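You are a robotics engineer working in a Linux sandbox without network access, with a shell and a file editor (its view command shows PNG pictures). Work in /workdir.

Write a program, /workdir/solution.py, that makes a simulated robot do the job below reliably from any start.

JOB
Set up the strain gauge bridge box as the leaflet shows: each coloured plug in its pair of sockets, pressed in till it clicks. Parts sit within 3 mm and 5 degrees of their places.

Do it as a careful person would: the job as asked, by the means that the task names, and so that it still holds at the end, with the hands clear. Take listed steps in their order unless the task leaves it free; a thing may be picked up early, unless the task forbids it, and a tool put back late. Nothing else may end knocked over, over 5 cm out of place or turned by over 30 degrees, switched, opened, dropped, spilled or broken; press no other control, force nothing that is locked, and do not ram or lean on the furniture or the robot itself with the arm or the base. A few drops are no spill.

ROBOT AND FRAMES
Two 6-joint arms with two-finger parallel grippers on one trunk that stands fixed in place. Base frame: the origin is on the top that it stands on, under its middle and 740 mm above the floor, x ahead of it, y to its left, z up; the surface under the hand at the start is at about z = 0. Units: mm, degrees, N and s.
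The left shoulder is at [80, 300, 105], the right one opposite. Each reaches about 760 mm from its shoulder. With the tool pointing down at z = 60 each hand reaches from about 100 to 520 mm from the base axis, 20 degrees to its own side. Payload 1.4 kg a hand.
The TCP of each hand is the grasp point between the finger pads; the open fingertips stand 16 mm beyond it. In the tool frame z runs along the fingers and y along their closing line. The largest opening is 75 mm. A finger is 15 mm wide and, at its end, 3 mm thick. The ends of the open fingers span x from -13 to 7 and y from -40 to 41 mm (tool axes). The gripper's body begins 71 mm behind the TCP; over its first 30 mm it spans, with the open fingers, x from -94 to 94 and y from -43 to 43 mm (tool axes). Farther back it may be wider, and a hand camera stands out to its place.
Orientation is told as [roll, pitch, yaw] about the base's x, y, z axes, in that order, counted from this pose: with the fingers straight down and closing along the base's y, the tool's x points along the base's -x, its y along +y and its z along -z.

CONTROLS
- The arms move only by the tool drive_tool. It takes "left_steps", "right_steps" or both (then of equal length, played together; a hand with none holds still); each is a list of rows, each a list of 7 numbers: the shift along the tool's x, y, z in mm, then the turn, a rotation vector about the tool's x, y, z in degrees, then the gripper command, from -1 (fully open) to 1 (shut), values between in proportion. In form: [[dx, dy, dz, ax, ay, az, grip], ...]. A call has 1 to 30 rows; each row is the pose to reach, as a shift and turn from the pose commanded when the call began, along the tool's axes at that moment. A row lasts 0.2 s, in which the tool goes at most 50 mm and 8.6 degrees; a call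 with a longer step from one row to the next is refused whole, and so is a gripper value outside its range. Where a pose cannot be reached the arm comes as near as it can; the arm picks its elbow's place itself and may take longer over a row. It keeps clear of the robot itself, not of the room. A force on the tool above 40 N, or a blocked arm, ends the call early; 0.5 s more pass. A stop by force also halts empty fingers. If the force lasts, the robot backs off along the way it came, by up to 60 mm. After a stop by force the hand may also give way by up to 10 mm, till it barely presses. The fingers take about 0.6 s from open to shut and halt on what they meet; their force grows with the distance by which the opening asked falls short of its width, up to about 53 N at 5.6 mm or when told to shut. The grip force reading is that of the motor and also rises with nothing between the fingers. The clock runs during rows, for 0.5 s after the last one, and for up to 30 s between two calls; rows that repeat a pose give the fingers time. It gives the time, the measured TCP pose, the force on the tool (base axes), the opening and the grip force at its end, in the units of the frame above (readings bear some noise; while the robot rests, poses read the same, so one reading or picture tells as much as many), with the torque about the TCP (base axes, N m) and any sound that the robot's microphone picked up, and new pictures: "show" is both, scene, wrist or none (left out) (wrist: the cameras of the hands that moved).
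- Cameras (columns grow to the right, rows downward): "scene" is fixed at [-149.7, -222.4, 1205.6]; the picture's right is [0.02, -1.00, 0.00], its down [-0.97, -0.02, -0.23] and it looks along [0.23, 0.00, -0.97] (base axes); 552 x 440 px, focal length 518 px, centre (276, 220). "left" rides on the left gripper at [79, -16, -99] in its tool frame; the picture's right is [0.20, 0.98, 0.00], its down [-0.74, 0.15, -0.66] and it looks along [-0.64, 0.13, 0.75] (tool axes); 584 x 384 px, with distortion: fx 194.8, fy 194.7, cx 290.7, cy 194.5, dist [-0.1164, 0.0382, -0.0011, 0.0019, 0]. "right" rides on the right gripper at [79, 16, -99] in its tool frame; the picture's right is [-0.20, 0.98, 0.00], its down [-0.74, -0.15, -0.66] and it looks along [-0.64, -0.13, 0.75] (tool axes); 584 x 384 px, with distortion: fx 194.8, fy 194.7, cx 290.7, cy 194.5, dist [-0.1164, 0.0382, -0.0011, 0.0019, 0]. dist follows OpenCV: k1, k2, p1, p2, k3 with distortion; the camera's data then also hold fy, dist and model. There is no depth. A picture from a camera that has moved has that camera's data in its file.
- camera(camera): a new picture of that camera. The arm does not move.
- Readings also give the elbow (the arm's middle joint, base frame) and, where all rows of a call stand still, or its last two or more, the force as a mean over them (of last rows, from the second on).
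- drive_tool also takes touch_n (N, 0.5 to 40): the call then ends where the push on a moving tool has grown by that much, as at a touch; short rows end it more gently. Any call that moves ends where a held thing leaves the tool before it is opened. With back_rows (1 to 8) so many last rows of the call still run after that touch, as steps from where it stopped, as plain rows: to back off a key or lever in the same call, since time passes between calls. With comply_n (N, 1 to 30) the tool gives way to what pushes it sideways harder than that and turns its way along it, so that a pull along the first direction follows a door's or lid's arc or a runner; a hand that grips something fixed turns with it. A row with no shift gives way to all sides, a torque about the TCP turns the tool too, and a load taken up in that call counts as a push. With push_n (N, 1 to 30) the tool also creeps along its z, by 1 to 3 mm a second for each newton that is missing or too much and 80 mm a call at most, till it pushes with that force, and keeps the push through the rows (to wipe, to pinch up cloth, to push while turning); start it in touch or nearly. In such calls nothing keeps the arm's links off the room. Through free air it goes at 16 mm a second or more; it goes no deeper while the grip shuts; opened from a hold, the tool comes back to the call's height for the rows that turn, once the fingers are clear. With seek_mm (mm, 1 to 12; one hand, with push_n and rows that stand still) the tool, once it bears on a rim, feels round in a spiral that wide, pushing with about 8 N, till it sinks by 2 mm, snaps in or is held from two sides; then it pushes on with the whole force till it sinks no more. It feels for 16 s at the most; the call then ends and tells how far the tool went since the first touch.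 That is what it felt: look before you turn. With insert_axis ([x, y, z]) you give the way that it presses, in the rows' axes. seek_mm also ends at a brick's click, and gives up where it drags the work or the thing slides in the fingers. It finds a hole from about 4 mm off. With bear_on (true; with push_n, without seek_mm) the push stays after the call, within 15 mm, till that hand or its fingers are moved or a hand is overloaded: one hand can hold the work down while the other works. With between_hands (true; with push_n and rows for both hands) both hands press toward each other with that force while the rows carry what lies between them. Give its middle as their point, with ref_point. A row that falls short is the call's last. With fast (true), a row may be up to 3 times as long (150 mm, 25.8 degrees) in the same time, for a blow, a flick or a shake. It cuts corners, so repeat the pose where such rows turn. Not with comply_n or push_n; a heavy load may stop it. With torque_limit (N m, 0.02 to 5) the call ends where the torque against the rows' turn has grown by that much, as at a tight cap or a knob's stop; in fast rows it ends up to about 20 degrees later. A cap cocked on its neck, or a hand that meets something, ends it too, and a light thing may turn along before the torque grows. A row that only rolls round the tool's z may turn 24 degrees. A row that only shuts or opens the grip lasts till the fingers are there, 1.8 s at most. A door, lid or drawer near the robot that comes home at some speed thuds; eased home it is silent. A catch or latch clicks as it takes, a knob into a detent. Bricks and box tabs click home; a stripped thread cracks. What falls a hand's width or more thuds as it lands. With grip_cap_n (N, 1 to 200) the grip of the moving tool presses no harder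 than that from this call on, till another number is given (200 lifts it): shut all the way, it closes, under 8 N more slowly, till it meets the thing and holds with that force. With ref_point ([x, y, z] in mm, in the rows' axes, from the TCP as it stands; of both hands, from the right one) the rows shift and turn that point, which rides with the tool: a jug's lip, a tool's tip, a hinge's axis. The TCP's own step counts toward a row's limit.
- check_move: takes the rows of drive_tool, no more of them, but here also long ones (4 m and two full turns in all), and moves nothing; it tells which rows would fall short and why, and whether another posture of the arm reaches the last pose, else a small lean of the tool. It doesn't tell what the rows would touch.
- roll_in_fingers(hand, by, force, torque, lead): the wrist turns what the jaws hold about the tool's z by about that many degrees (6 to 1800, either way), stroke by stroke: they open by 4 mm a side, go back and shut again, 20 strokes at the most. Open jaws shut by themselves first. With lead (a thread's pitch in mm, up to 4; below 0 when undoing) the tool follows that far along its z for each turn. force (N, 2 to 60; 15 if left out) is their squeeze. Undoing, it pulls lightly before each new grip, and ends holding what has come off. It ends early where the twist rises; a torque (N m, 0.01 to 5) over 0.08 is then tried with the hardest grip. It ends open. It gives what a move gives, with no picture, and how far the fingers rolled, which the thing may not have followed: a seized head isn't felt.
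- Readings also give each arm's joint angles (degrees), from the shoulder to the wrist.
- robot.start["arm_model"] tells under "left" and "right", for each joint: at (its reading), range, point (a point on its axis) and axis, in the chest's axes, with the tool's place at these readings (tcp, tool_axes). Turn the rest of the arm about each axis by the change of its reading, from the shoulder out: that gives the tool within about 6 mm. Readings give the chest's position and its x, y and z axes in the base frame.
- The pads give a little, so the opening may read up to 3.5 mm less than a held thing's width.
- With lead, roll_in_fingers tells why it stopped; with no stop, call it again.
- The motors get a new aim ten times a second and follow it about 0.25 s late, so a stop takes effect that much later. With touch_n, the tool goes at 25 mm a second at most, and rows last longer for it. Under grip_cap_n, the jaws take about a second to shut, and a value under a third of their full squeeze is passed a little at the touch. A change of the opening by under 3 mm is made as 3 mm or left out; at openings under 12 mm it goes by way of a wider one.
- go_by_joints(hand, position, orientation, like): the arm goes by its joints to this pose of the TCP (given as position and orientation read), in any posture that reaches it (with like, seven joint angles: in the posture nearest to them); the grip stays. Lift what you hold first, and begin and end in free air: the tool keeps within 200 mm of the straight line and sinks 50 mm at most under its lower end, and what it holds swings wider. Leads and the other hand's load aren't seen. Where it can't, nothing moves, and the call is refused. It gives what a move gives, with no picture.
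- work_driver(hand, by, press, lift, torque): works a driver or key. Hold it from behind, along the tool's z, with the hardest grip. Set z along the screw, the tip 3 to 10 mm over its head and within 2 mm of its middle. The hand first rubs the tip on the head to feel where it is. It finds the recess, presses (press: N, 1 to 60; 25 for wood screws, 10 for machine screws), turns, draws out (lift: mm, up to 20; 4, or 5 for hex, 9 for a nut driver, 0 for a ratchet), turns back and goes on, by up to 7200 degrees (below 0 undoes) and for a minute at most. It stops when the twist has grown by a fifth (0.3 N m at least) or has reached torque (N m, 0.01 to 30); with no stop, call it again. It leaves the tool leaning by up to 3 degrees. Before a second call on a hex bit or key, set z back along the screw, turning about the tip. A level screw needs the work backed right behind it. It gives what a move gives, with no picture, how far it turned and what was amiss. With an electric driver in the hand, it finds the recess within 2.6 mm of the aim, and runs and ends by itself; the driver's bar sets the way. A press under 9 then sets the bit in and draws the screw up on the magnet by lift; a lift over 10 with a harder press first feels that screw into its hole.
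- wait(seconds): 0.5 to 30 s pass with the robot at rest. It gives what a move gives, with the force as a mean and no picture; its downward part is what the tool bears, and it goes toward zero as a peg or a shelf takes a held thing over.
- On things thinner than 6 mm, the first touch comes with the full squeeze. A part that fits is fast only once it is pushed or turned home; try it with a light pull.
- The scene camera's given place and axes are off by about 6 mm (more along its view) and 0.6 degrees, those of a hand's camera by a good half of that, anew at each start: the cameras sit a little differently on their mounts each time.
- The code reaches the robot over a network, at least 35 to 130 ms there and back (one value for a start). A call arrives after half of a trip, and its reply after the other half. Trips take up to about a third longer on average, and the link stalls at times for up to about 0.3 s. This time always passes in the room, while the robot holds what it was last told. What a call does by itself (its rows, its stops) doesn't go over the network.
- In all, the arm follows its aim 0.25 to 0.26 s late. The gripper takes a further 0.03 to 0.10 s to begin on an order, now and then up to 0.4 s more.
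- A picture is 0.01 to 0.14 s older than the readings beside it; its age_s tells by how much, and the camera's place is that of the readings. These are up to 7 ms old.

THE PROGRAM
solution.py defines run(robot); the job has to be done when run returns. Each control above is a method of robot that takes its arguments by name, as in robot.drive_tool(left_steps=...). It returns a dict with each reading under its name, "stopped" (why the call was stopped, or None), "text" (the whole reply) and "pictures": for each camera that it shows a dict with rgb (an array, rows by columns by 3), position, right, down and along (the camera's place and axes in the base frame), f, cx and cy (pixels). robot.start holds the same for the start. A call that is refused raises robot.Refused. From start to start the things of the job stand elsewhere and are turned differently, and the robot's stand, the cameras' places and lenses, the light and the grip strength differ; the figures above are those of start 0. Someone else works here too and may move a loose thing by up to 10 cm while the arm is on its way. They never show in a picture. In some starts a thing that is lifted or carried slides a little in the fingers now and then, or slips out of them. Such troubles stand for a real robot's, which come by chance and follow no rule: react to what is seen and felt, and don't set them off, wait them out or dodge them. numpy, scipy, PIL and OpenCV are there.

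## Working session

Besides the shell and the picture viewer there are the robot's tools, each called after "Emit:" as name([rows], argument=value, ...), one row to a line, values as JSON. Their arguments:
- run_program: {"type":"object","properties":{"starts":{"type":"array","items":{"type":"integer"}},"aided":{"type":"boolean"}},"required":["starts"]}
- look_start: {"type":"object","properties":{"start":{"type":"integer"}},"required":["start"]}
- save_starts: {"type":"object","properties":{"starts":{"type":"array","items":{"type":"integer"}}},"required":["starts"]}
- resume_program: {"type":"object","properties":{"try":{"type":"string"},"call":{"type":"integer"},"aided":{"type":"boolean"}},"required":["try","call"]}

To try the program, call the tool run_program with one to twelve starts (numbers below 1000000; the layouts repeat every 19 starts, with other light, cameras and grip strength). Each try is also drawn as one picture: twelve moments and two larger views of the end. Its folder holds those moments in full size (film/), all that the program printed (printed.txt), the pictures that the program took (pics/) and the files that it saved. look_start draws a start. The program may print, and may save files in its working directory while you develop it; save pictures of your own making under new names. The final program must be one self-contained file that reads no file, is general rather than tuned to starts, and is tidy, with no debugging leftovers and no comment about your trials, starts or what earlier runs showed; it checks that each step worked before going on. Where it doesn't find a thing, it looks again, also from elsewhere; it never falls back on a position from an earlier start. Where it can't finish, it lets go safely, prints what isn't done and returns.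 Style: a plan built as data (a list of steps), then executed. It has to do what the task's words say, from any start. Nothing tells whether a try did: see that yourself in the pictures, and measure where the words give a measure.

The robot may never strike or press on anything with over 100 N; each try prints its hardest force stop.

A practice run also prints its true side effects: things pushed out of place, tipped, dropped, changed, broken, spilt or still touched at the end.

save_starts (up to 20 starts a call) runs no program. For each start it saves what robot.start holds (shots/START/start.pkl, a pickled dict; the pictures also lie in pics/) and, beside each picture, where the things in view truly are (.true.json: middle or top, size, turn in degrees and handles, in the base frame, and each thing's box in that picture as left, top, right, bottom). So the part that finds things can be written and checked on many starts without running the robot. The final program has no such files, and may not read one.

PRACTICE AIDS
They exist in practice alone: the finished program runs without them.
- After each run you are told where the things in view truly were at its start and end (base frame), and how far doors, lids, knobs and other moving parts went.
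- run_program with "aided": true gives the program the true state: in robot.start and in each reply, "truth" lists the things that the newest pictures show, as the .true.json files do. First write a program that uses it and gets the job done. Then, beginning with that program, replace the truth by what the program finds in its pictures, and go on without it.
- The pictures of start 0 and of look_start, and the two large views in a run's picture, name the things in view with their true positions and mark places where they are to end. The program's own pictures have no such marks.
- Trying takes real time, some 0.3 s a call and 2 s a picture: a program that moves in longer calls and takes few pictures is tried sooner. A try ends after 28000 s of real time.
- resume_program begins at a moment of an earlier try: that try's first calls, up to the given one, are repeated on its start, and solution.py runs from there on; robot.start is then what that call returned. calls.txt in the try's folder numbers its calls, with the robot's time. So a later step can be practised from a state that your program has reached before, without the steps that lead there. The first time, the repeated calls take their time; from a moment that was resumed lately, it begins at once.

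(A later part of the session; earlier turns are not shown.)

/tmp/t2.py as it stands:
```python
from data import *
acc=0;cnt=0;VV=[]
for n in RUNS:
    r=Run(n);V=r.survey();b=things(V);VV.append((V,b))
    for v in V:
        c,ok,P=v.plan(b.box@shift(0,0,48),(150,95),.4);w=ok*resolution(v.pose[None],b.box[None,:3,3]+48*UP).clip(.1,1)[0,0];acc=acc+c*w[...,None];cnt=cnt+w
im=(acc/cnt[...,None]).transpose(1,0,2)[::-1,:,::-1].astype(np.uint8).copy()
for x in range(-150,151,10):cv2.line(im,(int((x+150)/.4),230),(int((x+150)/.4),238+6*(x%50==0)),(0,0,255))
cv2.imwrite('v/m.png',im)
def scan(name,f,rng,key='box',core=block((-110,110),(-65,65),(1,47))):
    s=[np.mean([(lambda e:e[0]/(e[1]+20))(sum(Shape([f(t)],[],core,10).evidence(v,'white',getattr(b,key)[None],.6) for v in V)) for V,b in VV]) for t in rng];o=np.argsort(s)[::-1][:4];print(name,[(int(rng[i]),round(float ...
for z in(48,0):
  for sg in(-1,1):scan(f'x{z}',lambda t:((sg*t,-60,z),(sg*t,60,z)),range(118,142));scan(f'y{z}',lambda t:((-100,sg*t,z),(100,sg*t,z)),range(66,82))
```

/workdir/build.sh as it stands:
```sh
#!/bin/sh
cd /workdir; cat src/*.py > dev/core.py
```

```bash
cd /workdir; cat src/j_*.py
```

```text
# ---------------------------------------------------------------- looking about

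SIGHTINGS_PER_ARM = 9
# Merits from which on something may be a plug, and is one.
DOUBTFUL, SURE = 0.25, 0.45
GROUND = grid(range(-30, 750, 30), range(-840, 841, 30), [0])
PLACES_TO_SEEK_BOX = [(250, -170), (250, 20), (250, -380), (250, 200), (400, -150), (400, 150), (250, 380)]


def resolution(cameras, points):
    """Pixels to the mm that hand cameras would give of level ground at points, beside the fingers."""
    rays = points - cameras[:, None, :3, 3]
    x, y, z = np.moveaxis(rays @ cameras[:, :3, :3], -1, 0)
    shown = (abs(x) < 1.25 * z) & (-0.92 * z < y) & (y < np.minimum(abs(x) - 0.15 * z, 0.3 * z))
    return shown * 195 * np.sqrt(abs(rays[..., 2]) / norm(rays) ** 3)


class Surveyor(Mover):
    """Takes the hand cameras to good viewpoints, and calibrates the arms."""

    def look(self, arm, at_plug=False):
        """A hand camera's view without the robot and, unless that is what it looks at, without a held plug."""
        view = arm.look().without(STAND + arm.solids()[:2] + self.other(arm).solids())
        bare = view.without([apply(hand.held_pose, solid) for hand in self.arms if hand.plug
                             for solid in (1.05 * PLUG_BODY, PLUG_PINS)])
        if self.bench.box is not None:
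            ground = GROUND[(norm(GROUND - self.bench.box[:3, 3]) < 420) & (GROUND[:, 0] < 650)]
            ground = ground[bare.without([apply(self.bench.box, BOX)]).fineness(ground) > 0.3]
            if len(ground) > 40:
                colours = sample(view.rgb, view.project(ground)[0]) + 1
                warmth = colours @ [0.5, 0.5, -1]
                arm.table_colour = np.median(colours[warmth >= np.percentile(warmth, 55)], 0)
                view.table_colour = bare.table_colour = arm.table_colour
        return view if at_plug else bare

    def viewpoints(self, arm, targets, count=8000):
        """Random poses of a hand camera that show one of the targets, where the arm's model holds well."""
        places = arm.foot + self.rng.uniform((0, -500, 160), (480, 500, 380), (count, 3))
        rays = self.rng.choice(targets, count) - places
        roll, aside, above = self.rng.uniform((0, -25, -32), (360, 25, -18), (count, 3)).T
        slant = np.degrees(np.arccos(rays[:, 2] / norm(rays)))
        cameras = frame(rz(heading(rays)) @ ry(slant) @ rz(roll) @ ry(aside) @ rx(above), places)
        tools = cameras @ inv(arm.mount)
        joints = arm.inverse(tools)
        return cameras[(arm.leeway(tools) > 7) & (joints[:, 2] > 55) & (abs(joints[:, 4] - 90) < 55)]

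    def look_from(self, arm, cameras, merits):
        """The view from the best of these camera poses that the arm can get to."""
        self.park(self.other(arm))
        space = self.space(arm, FULL_OPENING, arm.grasp)
        for camera in cameras[np.argsort(-merits)]:
            tool = camera @ inv(arm.mount)
            if space.clearance(tool) > 30 and (way := self.way(arm, arm.solve(tool))):
                arm.opening = 0 if arm.plug else 15
                arm.follow(way)
                return self.look(arm)
        raise Setback(f"the {arm.side} camera cannot get a view")

    def draw_back(self):
        """Lifts both hands away from the table."""
        for arm in self.arms:
            arm.rest_here()
            arm.drive([arm.command - [0, 18, 0, 0, 0, 0]])
            self.park(arm)

    def find_box(self):
        for x, y in PLACES_TO_SEEK_BOX * 2:
            arm = min(self.arms, key=lambda arm: abs(arm.foot[1] - y))
            area = grid(range(x - 120, x + 121, 40), range(y - 200, y + 201, 40), [BOX_TOP])
            cameras = self.viewpoints(arm, [(x, y, BOX_TOP)])
            view = self.look_from(arm, cameras, np.minimum(resolution(cameras, area), 0.65).sum(1))
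            sight = sight_box(view, shift(x, y, 0), (300, 400))
            if sight:
                self.bench.box = levelled(view.pose @ inv(sight[0]))
                return
        raise Setback("the bridge box is not to be seen")

    def sight_box_anew(self, arm, visited):
        """Sights the box from a posture as unlike the visited ones as can be."""
        bench, sockets = self.bench, apply(self.bench.box, SOCKETS)
        cameras = self.viewpoints(arm, [sockets.mean(0)], 50000)
        fineness = np.sort(resolution(cameras, sockets))[:, 3]
        novelty = norm((arm.inverse(cameras @ inv(arm.mount))[:, None] - visited) * [1, 1, 1, 1, 1, 0.6]).min(1)
        view = self.look_from(arm, cameras, novelty * np.clip((fineness - 0.5) / 0.07, 0.01, 1) + 50 * fineness)
        visited.append(arm.joints)
        sight = sight_box(view, bench.box, (260, 210))
        if sight is None:
            return []
        bench.box = levelled(view.pose @ inv(sight[0]))
        return [Sighting(arm, arm.joints, arm.travel_sense, *sight)]

    def calibrate(self):
        """Fits the arms' errors to sightings of the box, renewing them till they all agree."""
        sightings, visited = [], {arm: [arm.joints] for arm in self.arms}
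        for _ in range(90):
            wanting = [arm for arm in self.arms if sum(s.arm is arm for s in sightings) < SIGHTINGS_PER_ARM]
            if wanting:
                sightings += self.sight_box_anew(wanting[0], visited[wanting[0]])
                continue
            box, misfits, surprise = fit_arm_errors(self.arms, sightings, self.bench.box)
            if misfits.max() < 6 and surprise < 11:
                self.bench.box = box
                return
            del sightings[misfits.argmax()], sightings[0]
            for arm in self.arms:
                arm.set_errors(0 * ERROR_SPREAD)
        raise Setback("the arms could not be calibrated")


class Watcher(Surveyor):
    """Finds the things on the table and keeps track of them."""

    def odds(self, places):
        """How likely a plug is to lie at these places."""
        reach = np.min([norm(places - arm.foot) for arm in self.arms], 0)
        return np.clip((650 - norm(places - self.bench.box[:3, 3])) / 250, 0.15, 1) * (reach < 700)

    def missing(self):
        """The colours of the plugs whose whereabouts are not known, the easiest to tell first."""
        known = {*self.bench.loose, *self.bench.plugged.values(), *(arm.plug for arm in self.arms if arm.plug)}
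        colours = Counter(WIRING.values()) - Counter(plug.colour for plug in known)
        return sorted(colours, key=lambda colour: (colour not in HUES, colour))

    def look_best(self, targets, merit, count):
        """The view of greatest merit; the arm that is out already is preferred."""
        options = [(arm, cameras, merit(cameras)) for arm in self.arms
                   if len(cameras := self.viewpoints(arm, targets, count))]
        return self.look_from(*max(options, key=lambda o: o[2].max() * (0.75 if self.is_parked(o[0]) else 1)))

    def tour(self, wanted, count):
        """Views that cover the wanted parts of the ground; `wanted` falls where they do."""
        def gain(fineness):
            return np.clip(fineness - 0.35, 0, 0.45) / 0.6

        views = []
        for _ in range(count):
            chosen = wanted > 0.2 * wanted.max()
            places = GROUND[chosen]
            view = self.look_best(places, lambda cameras: gain(resolution(cameras, places)) @ wanted[chosen], 8000)
            shown = view.without([apply(self.bench.box, BOX)]).shows(GROUND)
            wanted *= 1 - (0.4 + 0.6 * shown) * gain(resolution(view.pose[None], GROUND)[0])
            views.append(view)
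        return views

    def study(self, place, views, need, but=None):
        """Adds close views from different sides till a place is seen well; gives the best views of it."""
        walls = Obstacles(self.bench.furniture()[1:] + STAND + self.bench.plug_solids(but))
        around = place + grid((-35, 35), (-35, 35), [0])
        taken = [view.pose[:3, 3] for view in views if norm(view.pose[:3, 3] - place) < 260]

        def merit(cameras):
            rays = cameras[:, :3, 3] - place
            sight = np.min([walls.distance(place + part * rays) for part in (0.15, 0.25, 0.4, 0.6, 0.8)], 0)
            novelty = np.min([norm(cameras[:, :3, 3] - other) for other in [place, *taken]], 0)
            return resolution(cameras, around).min(1).clip(0, 1.1) * (sight / 12).clip(0.1, 1) * (novelty / 110).clip(0, 1)

        for _ in range(3):
            if views and (view_worths(self.bench.views_of(place, views, but), place).clip(0, 1) ** 2).sum() > need:
                break
            views.append(self.look_best([place], merit, 40000))
            taken.append(views[-1].pose[:3, 3])
        return self.bench.views_of(place, views, but)

    def map_furniture(self, views):
        bench, rng = self.bench, self.rng
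        box, merit = seek_on_table(BOX_SHAPE, "white", views, bench.box, (120, 120, 35), rng, [bench.box])
        if merit > 0.5 and apart(box, bench.box, 100) > 4:
            bench.box = box
        views = [view.without([apply(box, BOX)]) for view in views]
        fits = [seek_on_table(BOARD_SHAPE, "grey", views, box @ shift(x, 25, 0), (130, 170, 40), rng, bench.boards[i:i + 1])
                for i, x in enumerate((-280, 280))]
        fits.append(seek_on_table(LEAFLET_SHAPE, "white", views, box @ shift(0, 290, 0), (170, 150, 30), rng,
                                  [bench.leaflet] if bench.boards else []))
        if min(merit, *(fit[1] for fit in fits)) < 0.35:
            raise Setback("box, boards and leaflet are not all to be seen")
        *bench.boards, bench.leaflet = (fit[0] for fit in fits)
        # The resistor board, on the right, has no holder in its far corner.
        bench.holders = [board @ shift(*holder) for board in bench.boards for holder in HOLDERS][:-1]

    def find_standing_plugs(self, views, stations):
        for station in stations:
            shown = self.bench.views_of(station[:3, 3], views)
            merit, colour = max([(0, "")] + [(PLUG_SHAPE.merit(shown, colour, station[None], 2.0)[0], colour)
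                                             for colour in self.missing()])
            if merit > DOUBTFUL:
                shown = self.study(station[:3, 3], views, 0.7)
                self.consider(colour, *refit_plug(shown, colour, station, STANDING_SPREAD, self.rng))

    def find_lying_plugs(self, views, colour, on_box):
        bench = self.bench
        places = grid(range(-60, 760, 4), range(-860, 860, 4), [3])
        box = apply(bench.box, BOX)
        clutter = [apply(holder, 1.2 * HOLDER - 10 * UP) for holder in bench.holders]
        clutter += [apply(board, BOARD_LABEL) for board in bench.boards]
        open_ground = Obstacles([box]).distance(places) < 0 if on_box else Obstacles(clutter).distance(places) > 0
        odds = (self.odds(places) * open_ground).reshape(-1, 430)
        places = places.reshape(-1, 430, 3) + (10 + BOX_TOP * on_box) * UP
        known = [apply(bench.leaflet, LEAFLET), *bench.plug_solids()] + ([] if on_box else bench.furniture()[1:3])
        spots = colour_spots([view.without(known) for view in views], colour, places, odds)[:6]
        guesses = [fit_lying_plug(bench.views_of(spot, views), colour, bench, spot, self.rng) for spot in spots]
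        for pose, merit in sorted(guesses, key=lambda guess: -guess[1]):
            if merit > DOUBTFUL and colour in self.missing() and self.is_vacant(pose):
                shown = self.study(pose[:3, 3], views, 1.5)
                self.consider(colour, *fit_lying_plug(shown, colour, bench, pose[:3, 3], self.rng, effort=2))

    def is_vacant(self, pose):
        return all(apart(plug.pose, pose, 0) > 15 for plug in self.bench.loose)

    def consider(self, colour, pose, merit):
        if merit > SURE and self.is_vacant(pose):
            self.bench.loose.append(Plug(colour, pose))

    def survey(self):
        """Maps the table afresh, looking on and on as long as plugs are missing."""
        bench = self.bench
        covered = [apply(bench.box, BOX), apply(bench.box, LEAFLET + [0, 330, 0])]
        wanted = self.odds(GROUND) * np.where(Obstacles(covered).distance(GROUND + UP) > 0, 1, 0.2)
        views = self.tour(wanted, 8)
        self.map_furniture(views)
        bench.loose = []
        for attempt in range(4):
            seats = [bench.seat(pair) @ shift(0, 0, 4) for pair in WIRING if attempt and pair not in bench.plugged]
            self.find_standing_plugs(views, [holder @ IN_HOLDER for holder in bench.holders] + seats)
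            for on_box in (False, True)[:attempt + 1]:
                for colour in self.missing():
                    self.find_lying_plugs(views, colour, on_box)
            if not self.missing() or attempt == 3:
                break
            views += self.tour(wanted, 3)
        bench.mapped = True

    def lost(self, what):
        self.bench.mapped = False
        return Setback(f"{what} is not where it was")

    def locate_resting(self, plug, views):
        """Corrects the pose of a loose plug; raises Setback if it lies quite otherwise."""
        place = plug.pose[:3, 3]
        views = self.bench.views_of(place, views, plug)
        spread = STANDING_SPREAD if stands(plug.pose) else LYING_SPREAD
        pose, merit = refit_plug(views, plug.colour, plug.pose, spread, self.rng)
        if not stands(pose) and (other := fit_lying_plug(views, plug.colour, self.bench, place, self.rng, 2))[1] > merit + 0.1:
            pose, merit = other
        if merit < DOUBTFUL:
            raise self.lost(f"the {plug.colour} plug")
        moved, plug.pose = apart(pose, plug.pose), pose
        if moved > 7:
            raise Setback(f"the {plug.colour} plug has moved")

    def locate_held(self, arm):
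        """Corrects the grasp by what the hand's camera shows; gives the view past the plug."""
        if arm.read("opening") < LEAST_HOLD:
            raise Setback(f"the {arm.side} hand has lost the plug")
        view, across = self.look(arm, at_plug=True), abs(arm.grasp.tool[:3, 1])
        pose, _ = refit_plug([view], arm.plug.colour, arm.held_pose, np.r_[2 - 1.5 * across, 0.4 + 4 * across], self.rng)
        arm.grasp = Grasp(inv(pose) @ arm.tool, arm.grasp.width).squeezed()
        return view.without([apply(pose, 1.05 * PLUG_BODY), apply(pose, PLUG_PINS)])

    def locate_offered(self, giver, taker):
        """The pose of the plug in the giver's hand, as the taker sees it."""
        view = self.look(taker, at_plug=True)
        giver.take_reply(taker.reply)
        pose, _ = refit_plug([view], giver.plug.colour, giver.held_pose, (1.3, 1.3, 1.3, 1, 1, 1), self.rng)
        if apart(pose, giver.held_pose) > 8:
            raise Setback("the hands do not agree on where the plug is")
        return pose

    def check_box(self, view):
        """Raises Setback if a view shows the box elsewhere."""
        box = self.bench.box
        here, anywhere = (seek_on_table(BOX_SHAPE, "white", [view], box, half, self.rng, [box])
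                          for half in ((1, 1, 0), (110, 110, 30)))
        if apart(anywhere[0], box, 100) > 7 and anywhere[1] > max(0.5, BOX_SHAPE.merit([view], "white", box[None], 2.0)[0] + 0.2):
            raise self.lost("the box")

    def track_box(self, view, pair):
        """Corrects the box's place by the free sockets near a pair."""
        bench = self.bench
        view, camera = view.without(bench.plug_solids()), inv(bench.box) @ view.pose
        numbers, pixels = measure_sockets(view, camera, 6)
        near = norm(apply(bench.box, SOCKETS[numbers]) - bench.seat(pair)[:3, 3]) < 85
        if near.any():
            misses = view.on_level(pixels[near], BOX_TOP, camera) - SOCKETS[numbers[near]]
            bench.box = bench.box @ shift(*np.median(misses, 0).clip(-4, 4))
```

```bash
cd /workdir; cat src/k_*.py src/l_*.py; cat dev/t2.py dev/log.py
```

```text
# ---------------------------------------------------------------- handling plugs

LAYING_DOWN_COST = 7.0
# Berth from other things, how much wider than the plug the fingers open, and what that costs.
PICK_MARGINS = [(6, 16, 0), (3, 12, 2), (1.5, 9, 5), (0, 7, 9)]
SEARCH_OFFSETS = [(0, 0), (2.5, 0), (-2.5, 0), (0, 2.2), (0, -2.2)]


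@dataclass
class Pick:
    arm: Arm
    plug: Plug
    grasp: Grasp
    opening: float
    lift: np.ndarray


class Worker(Watcher):
    """Takes plugs up, passes them from hand to hand and plugs them in."""

    def __init__(self, robot):
        super().__init__(robot)
        self.tried = []
        self.top_grasps, self.side_grasps = top_grasps(), side_grasps()
        self.meeting_poses = frame(Rotation.random(50000, 0).as_matrix(),
                                   self.rng.uniform((140, -80, 120), (340, 160, 250), (50000, 3)))

    # Choosing

    def plan_seating(self, arm, grasp, pair):
        """The pose in which an arm can offer a plug in this grasp to its sockets and from how high, or None."""
        if grasp.width != FACES_APART or grasp.tool[2, 2] > -0.7:
            return None
        space = self.space(arm, grasp.width + 6, but=pair)
        tips = shift(0, 0, -PLUG_HALF[2] - PIN_LENGTH)
        for hover, cant, turn in itertools.product((52, 28), (0, 4, -4, 8, -8), (0, 180)):
            offer = tips @ frame(rx(cant) @ rz(turn)) @ inv(tips)
            low, high = (shift(0, 0, z) @ self.bench.seat(pair) @ offer @ grasp.tool for z in (5, hover))
            if arm.leeway(low) > 1 and space.clear_line(low, high, 1):
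                return offer, hover
        return None

    def plan_push(self, pair):
        """The most upright pose in which shut fingers can bear on the top of a plug."""
        top = self.bench.seat(pair) @ shift(0, 0, PLUG_HALF[2])
        leans = grid((0, 6, -6, 12, -12), range(-32, 33, 8), range(0, 360, 30))
        tools = top @ frame(rx(leans[:, 0]) @ ry(leans[:, 1]) @ TOOL_DOWN @ rz(leans[:, 2])) @ shift(0, 0, -16)
        spaces = [self.space(arm, 0, but=pair) for arm in self.arms]
        options = [(norm(lean[:2]) + 6 * bool(lean[2] % 180) + 40 / leeway, space, tool) for space in spaces
                   for lean, tool, leeway in zip(leans, tools, space.arm.leeway(tools)) if leeway > 0.5]
        for _, space, tool in sorted(options, key=lambda option: option[0]):
            if space.clear_line(tool, shift(0, 0, 22) @ tool, 3):
                return space.arm, tool
        raise Setback("no hand can press on the plug")

    def plan_pick(self, plugs, pair):
        """The best way to take up one of these plugs for a pair of sockets."""
        @functools.cache
        def seats(arm, grasp):
            return self.plan_seating(arm, grasp, pair) is not None

        @functools.cache
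        def leads_on(arm, grasp):
            if grasp.width == FACES_APART:
                return seats(arm, grasp)
            taker = self.other(arm)
            taken = next((top for top in self.top_grasps if seats(taker, top)), None)
            return taken is not None and gap_between_hands(arm, grasp.squeezed(), taker, taken) > 4

        options = []
        for plug, arm in itertools.product(plugs, self.arms):
            grasps = self.top_grasps if stands(plug.pose) else self.side_grasps
            tools = plug.pose @ np.array([grasp.tool for grasp in grasps])
            leeways = arm.leeway(tools)
            costs = sum((8 * np.exp(-apart(tools, tool) / 25) for tool in self.tried), [grasp.cost for grasp in grasps] + 0 * leeways)
            for berth, extra, cost in PICK_MARGINS:
                spaces = {width: self.space(arm, width + extra, berth=berth, but=plug)
                          for width in (FACES_APART, SIDES_APART, ENDS_APART)}
                options += [(cost + detour + costs[i] + 25 / leeways[i], detour, plug, grasps[i], spaces)
                            for i in np.flatnonzero((leeways > 5) & (tools[:, 2, 2] < -0.55))
                            for detour in (0, LAYING_DOWN_COST * (1 + 2 * stands(plug.pose)))]
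        for _, detour, plug, grasp, spaces in sorted(options, key=lambda option: option[0]):
            space, tool = spaces[grasp.width], plug.pose @ grasp.tool
            if space.clearance(tool) > 1.5 and (detour or leads_on(space.arm, grasp)):
                for lift in [UP] if stands(plug.pose) else [UP, -tool[:3, 2]]:
                    if space.clear_line(tool, shift(*50 * lift) @ tool, 1.5):
                        return Pick(space.arm, plug, grasp, space.opening, lift)
        self.bench.mapped = False
        raise Setback(f"no hand can get at a {plugs[0].colour} plug")

    def plan_meeting(self, giver, grasps):
        """One of these grasps for the other hand, and a pose of the plug where it can take it."""
        taker, given = self.other(giver), giver.grasp

        def comfort(arm, tools):
            return np.minimum(arm.leeway(tools), 42 - abs(arm.inverse(tools)[:, 2] - 90))

        poses = self.meeting_poses[comfort(giver, self.meeting_poses @ given.tool) > 8]
        options = []
        for taken in itertools.islice((g for g in grasps if gap_between_hands(giver, given, taker, g) > 2), 2):
            ease = np.minimum(comfort(giver, poses @ given.tool), comfort(taker, poses @ taken.tool))
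            options += [(poses[i, 2, 3] / 12 - min(ease[i], 20), taken, poses[i]) for i in np.flatnonzero(ease > 8)]
        for _, taken, pose in sorted(options, key=lambda option: option[0])[:200]:
            hands = [(giver, given, pose @ given.tool), (taker, taken, pose @ taken.tool)]
            if all(Space(arm, self.bench.solids(), 50).clear_line(tool, tool @ shift(0, 0, -60), 27)
                   and self.space(arm, grasp.width, other_tool=other_tool).clear_line(
                       tool @ shift(0, 0, -20), tool @ shift(0, 0, -60), 5)
                   for (arm, grasp, tool), (_, _, other_tool) in zip(hands, hands[::-1])):
                return taken, pose
        return None

    def plan_laying_down(self, arm, picker):
        """A pose flat on the table, clear of everything, where the picker can take the plug up well."""
        count = 6000
        poses = frame(rz(self.rng.uniform(0, 360, count)) @ rx(90),
                      self.rng.uniform((110, -250, PLUG_HALF[1]), (450, 250, PLUG_HALF[1]), (count, 3)))
        regrasp = poses @ frame(rx(-100) @ TOOL_DOWN @ rz(-90), (0, 0, -7)) @ PAD @ shift(0, 0, -2)
        if arm.grasp.tool[1, 2] > 0:
            poses = poses @ HALF_TURN
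        spaces = self.space(arm, arm.grasp.width + 14, berth=5), self.space(picker, SIDES_APART + 16, berth=6)
        lowest = (apply(poses[0] @ arm.grasp.tool, spaces[0].hand)[:, 2] - spaces[0].padding).min()
        if lowest < -5:
            return None
        poses = shift(0, 0, max(1.0, 2 - lowest)) @ poses
        room = self.bench.room_at(poses[:, :3, 3])
        ease = np.minimum(arm.leeway(poses @ arm.grasp.tool), picker.leeway(regrasp))
        merit = np.where((room > 32) & (ease > 6), np.minimum(ease, 20) + np.minimum(room, 65) / 2, 0)
        for i in np.argsort(-merit)[:min(300, np.count_nonzero(merit))]:
            if all(space.clear_line(tool, shift(0, 0, 50) @ tool, 0.5)
                   for space, tool in zip(spaces, (poses[i] @ arm.grasp.tool, regrasp[i]))):
                return poses[i]
        return None

    # Doing

    def shut_on(self, arm, plug, width):
        """Shuts the fingers and checks that they hold the plug."""
        wide = arm.opening
        arm.grip(0)
        if width == ENDS_APART and arm.read("opening") < 38:
            width -= PIN_LENGTH
        if abs(arm.read("opening") - width) > 4:
            arm.grip(wide)
            raise Setback(f"the {arm.side} hand missed the plug")
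        arm.plug, arm.grasp = plug, Grasp(inv(plug.pose) @ arm.tool, width).squeezed()

    def take_up(self, pick):
        arm, plug = pick.arm, pick.plug

        def above(height):
            return shift(*height * pick.lift) @ plug.pose @ pick.grasp.tool

        self.tried.append(above(0))
        self.park(self.other(arm))
        arm.opening = pick.opening
        self.go(arm, arm.solve(above(50)))
        views = [self.look(arm)]
        self.check_box(views[0])
        self.locate_resting(plug, views)
        arm.straight(above(24))
        trim = arm.settle(above(24), 1.2, tries=2)
        self.locate_resting(plug, views + [self.look(arm)])
        self.close_in(arm, above(0), trim)
        self.shut_on(arm, plug, pick.grasp.width)
        self.bench.loose.remove(plug)
        arm.straight(above(50))
        self.locate_held(arm)

    def hand_over(self, giver, taken, pose):
        taker, plug = self.other(giver), giver.plug
        self.go(giver, giver.solve(pose @ giver.grasp.tool))
        self.locate_held(giver)
        if gap_between_hands(giver, giver.grasp, taker, taken) < 1 or apart(giver.held_pose, pose) > 20:
            raise Setback("the plug has slid in the fingers")
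        plug.pose, trim = giver.held_pose, 0.0
        taker.opening = taken.width + 16
        self.go(taker, taker.solve(plug.pose @ taken.tool @ shift(0, 0, -60)))
        for distance in (32, 24):
            taker.straight(plug.pose @ taken.tool @ shift(0, 0, -distance), trim=trim)
            trim = taker.settle(plug.pose @ taken.tool @ shift(0, 0, -distance), 1.5, tries=1)
            plug.pose = self.locate_offered(giver, taker)
        self.close_in(taker, plug.pose @ taken.tool, trim)
        self.shut_on(taker, plug, taken.width)
        self.let_go(giver, 12, -50 * giver.tool[:3, 2])
        self.park(giver)
        self.locate_held(taker)

    def let_go(self, arm, extra, retreat):
        arm.plug = arm.grasp = None
        arm.grip(arm.read("opening") + extra)
        arm.straight(shift(*retreat) @ arm.tool)

    def lay_down(self, arm, pose):
        plug, tool = arm.plug, pose @ arm.grasp.tool
        self.go(arm, arm.solve(shift(0, 0, 50) @ tool))
        self.check_box(self.locate_held(arm))
        if apart(pose @ arm.grasp.tool, tool) > 5:
            raise Setback("the plug has slid in the fingers")
        arm.straight(tool, pace=10)
        arm.settle(tool, 2.0, tries=1)
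        plug.pose = frame(pose[:3, :3], [*arm.held_pose[:2, 3], PLUG_HALF[1]])
        self.bench.loose.append(plug)
        self.let_go(arm, 14, 45 * UP)
        self.locate_resting(plug, [self.look(arm)])

    def press(self, arm, seated, point, forces):
        """Bears down toward a pose of the tool, harder and harder; gives whether it clicked."""
        arm.sounds.clear()
        torques = np.zeros(6)
        for force in forces:
            height = arm.tool_at(arm.joints - SAG_PER_NM * torques)[2, 3] - seated[2, 3]
            if height < -6 or arm.heard_click:
                break
            torques = arm.torques(-force * UP, point)
            aim = arm.solve(shift(0, 0, min(height, 10)) @ seated) + (GIVE_PER_NM + SAG_PER_NM) * torques
            arm.drive([aim], pace=6, may_fall_short=True)
        return arm.heard_click

    def stands_proud(self, pair, views):
        """Whether a plug is short of home in its sockets; raises Setback if it is not in them."""
        bench, halfway = self.bench, self.bench.seat(pair) @ shift(0, 0, 2.5)
        shown = self.study(apply(halfway, 8 * UP), views, 1.3, but=pair)
        pose, merit = refit_plug(shown, WIRING[pair], halfway, (1, 1, 3, 1, 1, 1), self.rng)
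        if merit < DOUBTFUL or apart(pose, halfway) > 8:
            if pair in bench.clicked:
                return False
            del bench.plugged[pair]
            raise self.lost(f"the {WIRING[pair]} plug")
        return pose[2, 3] > halfway[2, 3]

    def push_home(self, pair):
        """Presses on the top of a plug that stands in its sockets."""
        arm, tool = self.plan_push(pair)
        self.park(self.other(arm))
        arm.opening = 0
        self.go(arm, arm.solve(shift(0, 0, 22) @ tool))
        arm.straight(shift(0, 0, 15) @ tool)
        trim = arm.settle(shift(0, 0, 15) @ tool, 1.0)
        arm.straight(shift(0, 0, 6) @ tool, pace=3, trim=trim)
        if self.press(arm, tool, apply(tool, 16 * UP), [6, 14, 20, 25, 29, 33]):
            self.bench.clicked.add(pair)
        arm.drive([arm.joints], pace=10)
        arm.straight(shift(0, 0, 22) @ tool)

    def plug_in(self, arm, pair, offer, hover):
        bench, plug = self.bench, arm.plug

        def seated(x=0.0, y=0.0):
            return bench.seat(pair) @ shift(x, y, 0) @ offer @ arm.grasp.tool

        planned = seated()
        self.go(arm, arm.solve(shift(0, 0, hover) @ planned))
        view = self.locate_held(arm)
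        self.check_box(view)
        self.track_box(view, pair)
        if apart(seated(), planned, 50) > 7:
            raise Setback("the plug has slid in the fingers")
        for offset in SEARCH_OFFSETS:
            arm.drive([arm.solve(shift(0, 0, 24) @ seated())], pace=12)
            self.track_box(self.locate_held(arm), pair)
            arm.straight(shift(0, 0, 19) @ seated(*offset), pace=6)
            trim = arm.settle(shift(0, 0, 18) @ seated(*offset), 0.7)
            arm.straight(shift(0, 0, 10) @ seated(*offset), pace=3, trim=trim)
            clicked = self.press(arm, seated(*offset), bench.seat(pair)[:3, 3], [5, 11])
            if clicked or arm.tool[2, 3] - seated()[2, 3] < 9.5:
                break
        else:
            arm.drive([arm.solve(shift(0, 0, hover) @ seated())], pace=12)
            raise Setback("the pins did not find their sockets")
        clicked = clicked or self.press(arm, seated(*offset), bench.seat(pair)[:3, 3], [15, 19, 23, 27])
        bench.plugged[pair] = plug
        if clicked:
            bench.clicked.add(pair)
        arm.drive([arm.joints], pace=10)
        self.let_go(arm, 7, (hover - 4) * UP)

    def advance(self, pair):
        """Makes the next move that brings a plug nearer to its pair of sockets."""
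        bench, arm = self.bench, next((arm for arm in self.arms if arm.plug), None)
        if not bench.mapped:
            return self.survey()
        if pair in bench.plugged:
            proud = self.stands_proud(pair, [])
            self.push_home(pair)
            return proud or bench.clicked.add(pair)
        if arm is None:
            plugs = [plug for plug in bench.loose if plug.colour == WIRING[pair]]
            if not plugs:
                raise self.lost(f"the {WIRING[pair]} plug")
            return self.take_up(self.plan_pick(plugs, pair))
        self.park(self.other(arm))
        if seating := self.plan_seating(arm, arm.grasp, pair):
            return self.plug_in(arm, pair, *seating)
        tops = (top for top in self.top_grasps if self.plan_seating(self.other(arm), top, pair))
        if meeting := self.plan_meeting(arm, tops):
            return self.hand_over(arm, *meeting)
        picker = max(self.arms, key=lambda arm: norm(arm.foot - self.bench.seat(pair)[:3, 3]))
        if (pose := self.plan_laying_down(arm, picker)) is not None:
            return self.lay_down(arm, pose)
        if meeting := self.plan_meeting(arm, sorted(self.side_grasps, key=lambda grasp: grasp.cost)[:100]):
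            return self.hand_over(arm, *meeting)
        raise Setback("there is no room to change the grip")


# ---------------------------------------------------------------- the job

ATTEMPTS = 12


class Job(Worker):
    """The steps of the plan, and what is done between two attempts at one."""

    def fit_plug(self, pair):
        for _ in range(12):
            self.advance(pair)
            if pair in self.bench.clicked:
                self.tried.clear()
                return
        raise Setback("no grip leads to the sockets")

    def check_plugs(self):
        """Looks at every plug once more, and presses on any that stands proud."""
        views = []
        for pair in [pair for pair in WIRING if self.stands_proud(pair, views)]:
            self.push_home(pair)

    def set_aside(self, arm):
        """Lets go of the plug just above the barest part of the table."""
        tools = frame(rz(heading(GROUND - arm.foot)) @ TOOL_DOWN, GROUND)
        tools[:, 2, 3] = 3 + max(16, apply(inv(arm.grasp.tool), PLUG_SKIN)[:, 2].max())
        tool = tools[np.argmax(self.bench.room_at(GROUND) * (arm.leeway(tools) > 8) * (norm(GROUND - arm.foot) > 150))]
        self.go(arm, arm.solve(shift(0, 0, 60) @ tool))
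        arm.straight(tool, pace=10)
        self.let_go(arm, 14, 60 * UP)

    def withdraw(self):
        """Lays down what a hand still holds and parks both arms."""
        for arm in self.arms:
            if arm.plug:
                self.set_aside(arm)
        for arm in self.arms:
            self.park(arm)

    def recover(self):
        """Notes a plug that has left the fingers; lifts the hands if things may be anywhere."""
        for arm in self.arms:
            arm.take_reply(arm.robot.wait(seconds=0.5))
            if arm.plug and arm.read("opening") < LEAST_HOLD:
                arm.plug = arm.grasp = None
                self.bench.mapped = False
        if self.bench.boards and not self.bench.mapped:
            self.bench.mapped = True
            try:
                for arm in sorted(self.arms, key=lambda arm: bool(arm.plug)):
                    self.park(arm)
            finally:
                self.bench.mapped = False

    def carry_out(self, step):
        """Attempts a step till it has worked; gives whether it has."""
        for attempt in range(ATTEMPTS):
            try:
                if attempt:
                    self.recover()
                step.action(self, *step.arguments)
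                return True
            except (Setback, self.arms[0].robot.Refused) as setback:
                print(f"{step.text}: {setback}")
        return False


@dataclass
class Step:
    text: str
    action: Callable
    arguments: tuple = ()


PLAN = [Step("lift the hands", Job.draw_back),
        Step("find the box", Job.find_box),
        Step("calibrate the arms", Job.calibrate),
        Step("map the table", Job.survey),
        *(Step(f"plug {colour} into {column} {row}", Job.fit_plug, ((row, column),))
          for (row, column), colour in WIRING.items()),
        Step("check the plugs", Job.check_plugs),
        Step("clear the hands", Job.withdraw)]


def run(robot):
    job = Job(robot)
    for number, step in enumerate(PLAN):
        if not job.carry_out(step):
            job.carry_out(PLAN[-1])
            print("Not done:", "; ".join(left.text for left in PLAN[number:-1] or [step]))
            return
    print("The bridge box is set up.")
"""The real program, with a log and a trace that compares with the truth where there is one."""
from aid import *
import traceback
R1=lambda a:np.round(a,1)
def run(robot,steps=None):
    r=Log(robot);T={};J=[];core.print=lambda *a:r.say('PRINT',*a)
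    def truth(name,p):
        for x in r.L[:-60:-1]:
            c=[t for t in x[2].get('truth',[]) if name in t['name'] and norm(np.subtract(t['centre'],p[:3,3])[:2])<60] if x[0]=='camera' else []
            if c: return min(c,key=lambda t:norm(np.subtract(t['centre'],p[:3,3])))
    def err(colour,p):
        t=truth(colour,p)
        if t is None: return 'no truth' if r.truth else ''
        return f"err {R1(apply(inv(p),t['centre'])+7*UP)} tilt {np.degrees(np.arccos(p[2,2].clip(-1,1)))-t['tilt']:.0f} yaw {(heading(p[:,0])-t['yaw']+90)%180-90:.0f}"
    def ferr(name,p):
        t=truth(name,p);return t and R1(untwist(inv(tpose(t))@p)[[0,1,5]])
    def wrap(name,tag=None,before=None,after=None,owner=Job):
        f=getattr(owner,name)
        def g(*a,**k):
            old=r.tag;r.tag=tag or old
            if before: r.say(name,*before(*a,**k))
            try:x=f(*a,**k)
            finally:r.tag=old
            if after: after(x,*a,**k)
            return x
        setattr(owner,name,g)
    def noted(v,s,a,**k):
        b=s.bench;x=r.L[-1][2];x['view']['tc']=v.table_colour
        x['note']=dict(box=b.box,tools={a.side:(a.tool,a.read('opening')) for a in s.arms},plugged={p:x.colour for p,x in b.plugged.items()},bench=copy.deepcopy(b),
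                       held={a.side:(a.plug.colour,a.held_pose) for a in s.arms if a.plug})
    wrap('look',after=noted)
    wrap('find_box','find');wrap('calibrate','cal');wrap('study','study')
    wrap('fit_arm_errors',after=lambda x,*a:r.say('fit',R1(x[1].max()),R1(x[2])),owner=core)
    wrap('survey','survey',lambda s:(),lambda x,s:r.say('surveyed',len(s.bench.loose),s.missing()))
    wrap('seek_on_table',after=lambda x,sh,c,V,ar,half,*a:half[0]>5 and r.say('  seek',c,'%.2f'%x[1],ferr({BOX_SHAPE:'box',BOARD_SHAPE:'board',LEAFLET_SHAPE:'leaflet'}[sh],x[0])),owner=core)
    wrap('consider',None,lambda s,c,p,m:(c,'%.2f'%m,p[:3,3].round(),err(c,p)))
    wrap('refit_plug',after=lambda x,V,c,p,*a:r.tag!='survey' and r.say('  refit',r.tag,'%.2f'%x[1],R1(untwist(inv(p)@x[0])),err(c,x[0])),owner=core)
    wrap('fit_lying_plug',after=lambda x,V,c,*a,**k:r.tag!='survey' and r.say('  wide','%.2f'%x[1],err(c,x[0])),owner=core)
    wrap('take_up','pick',lambda s,p:(p.plug.colour,p.arm.side,p.grasp.width,round(p.grasp.cost,1),p.opening,p.plug.pose[:3,3].round()))
    wrap('shut_on',after=lambda x,s,a,*k:r.say('  opening',a.read('opening')))
    wrap('hand_over','hand',lambda s,g,t,p:(g.side,p[:3,3].round(),t.cost))
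    wrap('lay_down','lay',lambda s,a,p:(a.side,p[:3,3].round()))
    wrap('plug_in','plug',lambda s,a,p,o,h:(a.side,p,R1(untwist(o)[3:]),h,R1(untwist(a.grasp.tool)[:3])))
    wrap('push_home','push',lambda s,p:(p,));wrap('locate_held','held');wrap('stands_proud','proud')
    wrap('press',after=lambda c,s,a,seated,pt,F:r.say('  press',F,c,R1(s.bench.box[:3,:3].T@(a.tool-seated)[:3,3])))
    f=Job.track_box
    def tb(s,v,pair): b=s.bench.box;f(s,v,pair);r.say('  box',R1((inv(b)@s.bench.box)[:2,3]),ferr('box',s.bench.box))
    Job.track_box=tb
    if steps: core.PLAN=[core.PLAN[i] for i in steps]
    try: core.run(r)
    except Exception: r.say(traceback.format_exc())
    r.save()
import pickle,time,cv2,numpy as np
class Log:
    """Wraps the robot and keeps every call and reply."""
    def __init__(s,robot): s.r=robot;s.start=robot.start;s.Refused=robot.Refused;s.L=[('start',{},robot.start)];s.tag='';s.f=open('trace.txt','w');s.time=0;s.truth=robot.start.get('truth');s.t0=time.time()
    def __getattr__(s,n):
        f=getattr(s.r,n)
        def g(**k):
            t=time.time();r=f(**k);r2=dict(r);r2['real']=time.time()-t;r2['tag']=s.tag
            r2['pictures']={c:dict(p,rgb=cv2.imencode('.png',np.asarray(p['rgb'],np.uint8))[1]) for c,p in r.get('pictures',{}).items()}
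            for c,p in r2['pictures'].items(): p['rgb'].tofile(f'im{len(s.L)}{c}.bin');p['rgb']=f'im{len(s.L)}{c}.bin'
            s.L.append((n,k,r2));s.time=r.get('time',s.time);s.truth=r.get('truth',s.truth)
            if r.get('heard'): s.say('heard',r['heard'])
            return r
        return g
    def say(s,*a): print(f'[{len(s.L)-1} {s.time:.0f}s]',*a,file=s.f,flush=True)
    def save(s): s.say('real',round(time.time()-s.t0),'cpu',round(time.process_time()));pickle.dump(s.L,open('log.pkl','wb'))
```

```bash
cd /workdir; ./build.sh; cat dev/aid.py; cat dev/data.py; df -h . | tail -1; ls runs | tail -12
```

```text
from core import *
import core,pickle
from log import Log
np.set_printoptions(precision=2,suppress=True,linewidth=200)
def tpose(t):
    R=rz(t['yaw'])@rx(t['tilt'])
    if t['name'].endswith('plug'): return frame(R,np.array(t['centre'])+7*R[:,2])
    return frame(rz(t['yaw']),[*t['centre'][:2],0])
def tbox(truth): return tpose([t for t in truth if t['name']=='bridge box'][0])
_look=Arm.look
def look(self):
    v=_look(self)
    if hasattr(self.robot,'L'): self.robot.L[-1][2]['view']=dict(side=self.side,pose=v.pose,tool=self.tool,opening=self.read('opening'),joints=self.joints,creep=0,errors=self.errors.copy(),held=self.plug and (self.plug.colour,self.grasp.tool,self.grasp.width))
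    return v
Arm.look=look
def load(run):
    L=pickle.load(open(f'/workdir/runs/{run}/log.pkl','rb'))
    for x in L:
        for p in x[2].get('pictures',{}).values():
            if isinstance(p['rgb'],str):p['rgb']=f'/workdir/runs/{run}/'+p['rgb']
    return L
def pic(p): return dict(p,rgb=cv2.imdecode(np.fromfile(p['rgb'],np.uint8),1)) if isinstance(p['rgb'],str) else p
def mkview(r):
    d=r['view'];return View(pic(r['pictures'][d['side']]),d['pose'],d.get('tc',180*TABLE_TINT)).without([apply(d['tool'],s) for s in gripper_solids(d['opening'])])
BB={'N':TOOL_DOWN@rz(90),'W':TOOL_DOWN,'L':rx(90)@TOOL_DOWN};WD={'N':34,'W':16,'L':46}
def GG(k,ang,flip,p): return frame(BB[k]@ry(ang)@rz(180*flip),p)@shift(0,0,-11)
def wire(im,v,solid,col,sc,org=(0,0)):
    px,_=v.project(solid);px=(px+.5-org)*sc
    for f in FACES: cv2.polylines(im,[(px[f]*16).astype(np.int32)],True,col,1,cv2.LINE_AA,4)
def crop(v,p,half=(70,50),sc=4):
    c=v.project(p)[0].round().astype(int);o=c-half
    im=cv2.warpAffine(v.rgb[...,::-1].clip(0,255).astype(np.uint8),np.float32([[sc,0,(-o[0]+.5)*sc-.5],[0,sc,(-o[1]+.5)*sc-.5]]),(half[0]*2*sc,half[1]*2*sc),flags=cv2.INTER_CUBIC);return im,o
BODY_=block((-17,17),(-8,8),(-16,16))
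PLAN_=[(c,(r,k)) for r,cs in((1,'black blue yellow white'),(2,'black green red orange'),(3,'black - red white')) for c,k in zip(cs.split(),COLUMNS) if c!='-']
import sys,glob;sys.path.insert(0,'/workdir/dev')
from lay import *
from mont import mont
RUNS=['017_start3','017_start14']+[f'019_start{n}' for n in(19,20,22,26,28,29,35,36)]
class Run:
    def __init__(s,name):
        s.name=name;s.L=load(name);r=R();r.start=s.L[0][2];s.robot=r;s.A={k:Arm(r,k) for k in('right','left')}
        s.cams=[i for i,x in enumerate(s.L) if 'view' in x[2] and 'note' in x[2]]
    def tagged(s,t): return [i for i in s.cams if s.L[i][2]['tag']==t]
    def view(s,i,arms=True):
        x=s.L[i][2];v=mkview(x);side=x['view']['side'];v.side=side;v.truth=x.get('truth',[]);v.i=i;v.x=x;sol=list(STAND)
        for k,a in s.A.items():
            T,o=x['note']['tools'][k];a.reply={k+'_opening':o};q=a.solids(T);sol+=q[:2] if k==side else q
        return v.without(sol) if arms else v
    def survey(s): return [s.view(i) for i in s.tagged('survey')[:9]]
def things(views):
    T={}
    for v in views:
        for t in v.truth:T[t['name'],tuple(t['centre'])]=t
    b=Bench()
    for t in T.values():
        n=t['name']
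        if n=='bridge box':b.box=tpose(t)
        elif n=='leaflet':b.leaflet=tpose(t)
        elif n.endswith('board'):b.boards.append(tpose(t))
        else:b.loose.append(Plug(n.split()[0],tpose(t)))
    if b.box is not None:b.boards.sort(key=lambda B:(inv(b.box)@B)[0,3])
    b.holders=[B@shift(*h) for B in b.boards for h in HOLDERS][:-1];b.mapped=True
    return b
def bgr(v): return np.ascontiguousarray(v.rgb[...,::-1]).clip(0,255).astype(np.uint8)
PL=grid(range(0,660,20),range(-700,500,20),[0])
def balance(v,box):
    P=PL[norm(PL-v.pose[:3,3]*[1,1,0])<350];P=P[v.without([apply(box,BOX)]).shows(P)];c=sample(v.rgb,v.project(P)[0])+1
    if len(c)>40:
        k=(c[:,:2].mean(1)-c[:,2]);c=c[k>=np.median(k)];v.table_colour=np.median(c,0)
    return v
def draw(im,v,shape,pose,col=(0,0,255),sc=1,org=(0,0)):
    n=shape.edge_count
    a,ok=v.project(apply(pose,shape.points[:n]-.3*shape.vectors[:n]));b,_=v.project(apply(pose,shape.points[:n]+.3*shape.vectors[:n]))
    for p,q in zip(a[ok],b[ok]):cv2.line(im,*[tuple((((x+.5-org)*sc-.5)*16).astype(int).tolist()) for x in(p,q)],col,1,cv2.LINE_AA,4)
def perr(p,t):
    e=min((untwist(inv(t)@p@h) for h in(np.eye(4),HALF_TURN)),key=lambda e:norm(e[3:]));return norm(e[:3]),norm(e[3:])
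def exact(r,i):
    """view with the pose taken from the picture's own camera data"""
    x=r.L[i][2];d=x['view'];a=r.A[d['side']];a.set_errors(d['errors'])
    if 'creep' not in d:
        q=a.inverse(camera_pose(x['pictures'][d['side']])@inv(a.given_mount));D=a.tool_at(q)@inv(a.tool_at(d['joints']))
        d['creep']=norm((D@d['tool']-d['tool'])[:3,3]);d['tool']=D@d['tool'];d['pose']=D@d['pose']
    return balance(r.view(i),x['note']['box'])
/dev/vda        252G  3.4G   78G   5% /
017_start14
017_start3
018_start3
019_start19
019_start20
019_start22
019_start26
019_start28
019_start29
019_start35
019_start36
020_start35
```

Emit:
run_program(starts=[0,7], aided=true)

```text
start 0: the program ran to its end; ended at 3264 s after 1650 calls; force stops 0; side effects: none; picture: runs/021_start0/film.png
truly, at the start (base frame, mm): bridge box middle [228.0, -300.0, 24.0], turned -80.0 degrees; black link plug middle [262.0, -96.0, 31.0], turned -90.0 degrees; blue dummy plug middle [262.0, -514.0, 31.0], turned -90.0 degrees; yellow shunt plug middle [13.0, -110.0, 8.0], turned 33.0 degrees; white gain plug middle [369.0, -193.0, 8.0], turned -2.0 degrees; black link plug middle [52.0, -476.0, 8.0], turned -5.0 degrees; green dummy plug middle [404.0, 32.0, 8.0], turned 96.0 degrees; red shunt plug middle [255.0, -684.0, 8.0], turned -119.0 degrees; orange gain plug middle [262.0, -24.0, 31.0], turned -90.0 degrees; black link plug middle [331.0, 97.0, 8.0], turned 32.0 degrees; red shunt plug middle [262.0, -586.0, 31.0], turned -90.0 degrees; white gain plug middle [82.0, -704.0, 8.0], turned 144.0 degrees; leaflet middle [508.0, -290.0, 133.0], turned -89.0 degrees; plug board middle [260.0, -60.0, 11.0], turned -90.0 degrees; resistor board middle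 [260.0, -550.0, 11.0], turned -90.0 degrees
truly, at the end (base frame, mm): bridge box middle [228.0, -300.0, 24.0], turned -80.0 degrees; black link plug middle [246.0, -212.0, 58.0], turned -80.0 degrees; blue dummy plug middle [256.0, -267.0, 57.0], turned -80.0 degrees; yellow shunt plug middle [266.0, -321.0, 57.0], turned -80.0 degrees; white gain plug middle [369.0, -193.0, 8.0], turned -2.0 degrees; black link plug middle [248.0, 109.0, 8.0], turned -122.0 degrees; green dummy plug middle [215.0, -274.0, 57.0], turned -80.0 degrees; red shunt plug middle [255.0, -684.0, 8.0], turned -119.0 degrees; orange gain plug middle [235.0, -384.0, 57.0], turned 100.0 degrees; black link plug middle [204.0, -219.0, 58.0], turned -80.0 degrees; red shunt plug middle [225.0, -329.0, 58.0], turned -80.0 degrees; white gain plug middle [276.0, -377.0, 57.0], turned -80.0 degrees; resistor board middle [260.0, -550.0, 11.0], turned -90.0 degrees; leaflet middle [508.0, -290.0, 133.0], turned -89.0 degrees; plug board middle [260.0, -60.0, 11.0], turned -90.0 degrees

start 7: the program ran to its end; ended at 1802 s after 1071 calls; force stops 0; side effects: none; picture: runs/021_start7/film.png
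truly, at the start (base frame, mm): bridge box middle [297.0, -241.0, 24.0], turned -87.0 degrees; black link plug middle [312.0, -46.0, 31.0], turned -90.0 degrees; blue dummy plug middle [328.0, -461.0, 31.0], turned -99.0 degrees; yellow shunt plug middle [168.0, 115.0, 8.0], turned -45.0 degrees; white gain plug middle [245.0, -11.0, 14.0], turned -81.0 degrees; black link plug middle [341.0, -401.0, 10.0], turned 15.0 degrees; green dummy plug middle [472.0, 3.0, 8.0], turned -151.0 degrees; red shunt plug middle [157.0, -376.0, 8.0], turned -167.0 degrees; orange gain plug middle [312.0, 26.0, 31.0], turned -90.0 degrees; black link plug middle [420.0, -69.0, 13.0], turned 92.0 degrees; red shunt plug middle [317.0, -532.0, 31.0], turned -99.0 degrees; white gain plug middle [412.0, -567.0, 14.0], turned -147.0 degrees; resistor board middle [321.0, -496.0, 11.0], turned -99.0 degrees; plug board middle [310.0, -10.0, 11.0], turned -90.0 degrees; leaflet middle [574.0, -272.0, 133.0], turned -90.0 degrees
truly, at the end (base frame, mm): bridge box middle [297.0, -241.0, 24.0], turned -87.0 degrees; black link plug middle [328.0, -156.0, 58.0], turned -87.0 degrees; blue dummy plug middle [330.0, -212.0, 57.0], turned -87.0 degrees; yellow shunt plug middle [332.0, -267.0, 57.0], turned -87.0 degrees; white gain plug middle [251.0, -327.0, 58.0], turned -87.0 degrees; black link plug middle [244.0, -159.0, 57.0], turned 93.0 degrees; green dummy plug middle [288.0, -213.0, 57.0], turned -87.0 degrees; red shunt plug middle [249.0, -271.0, 57.0], turned -87.0 degrees; orange gain plug middle [293.0, -325.0, 58.0], turned -87.0 degrees; black link plug middle [286.0, -158.0, 57.0], turned 93.0 degrees; red shunt plug middle [291.0, -269.0, 58.0], turned -87.0 degrees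; white gain plug middle [335.0, -323.0, 57.0], turned -87.0 degrees; resistor board middle [321.0, -496.0, 11.0], turned -99.0 degrees; leaflet middle [574.0, -272.0, 133.0], turned -90.0 degrees; plug board middle [310.0, -10.0, 11.0], turned -90.0 degrees
```

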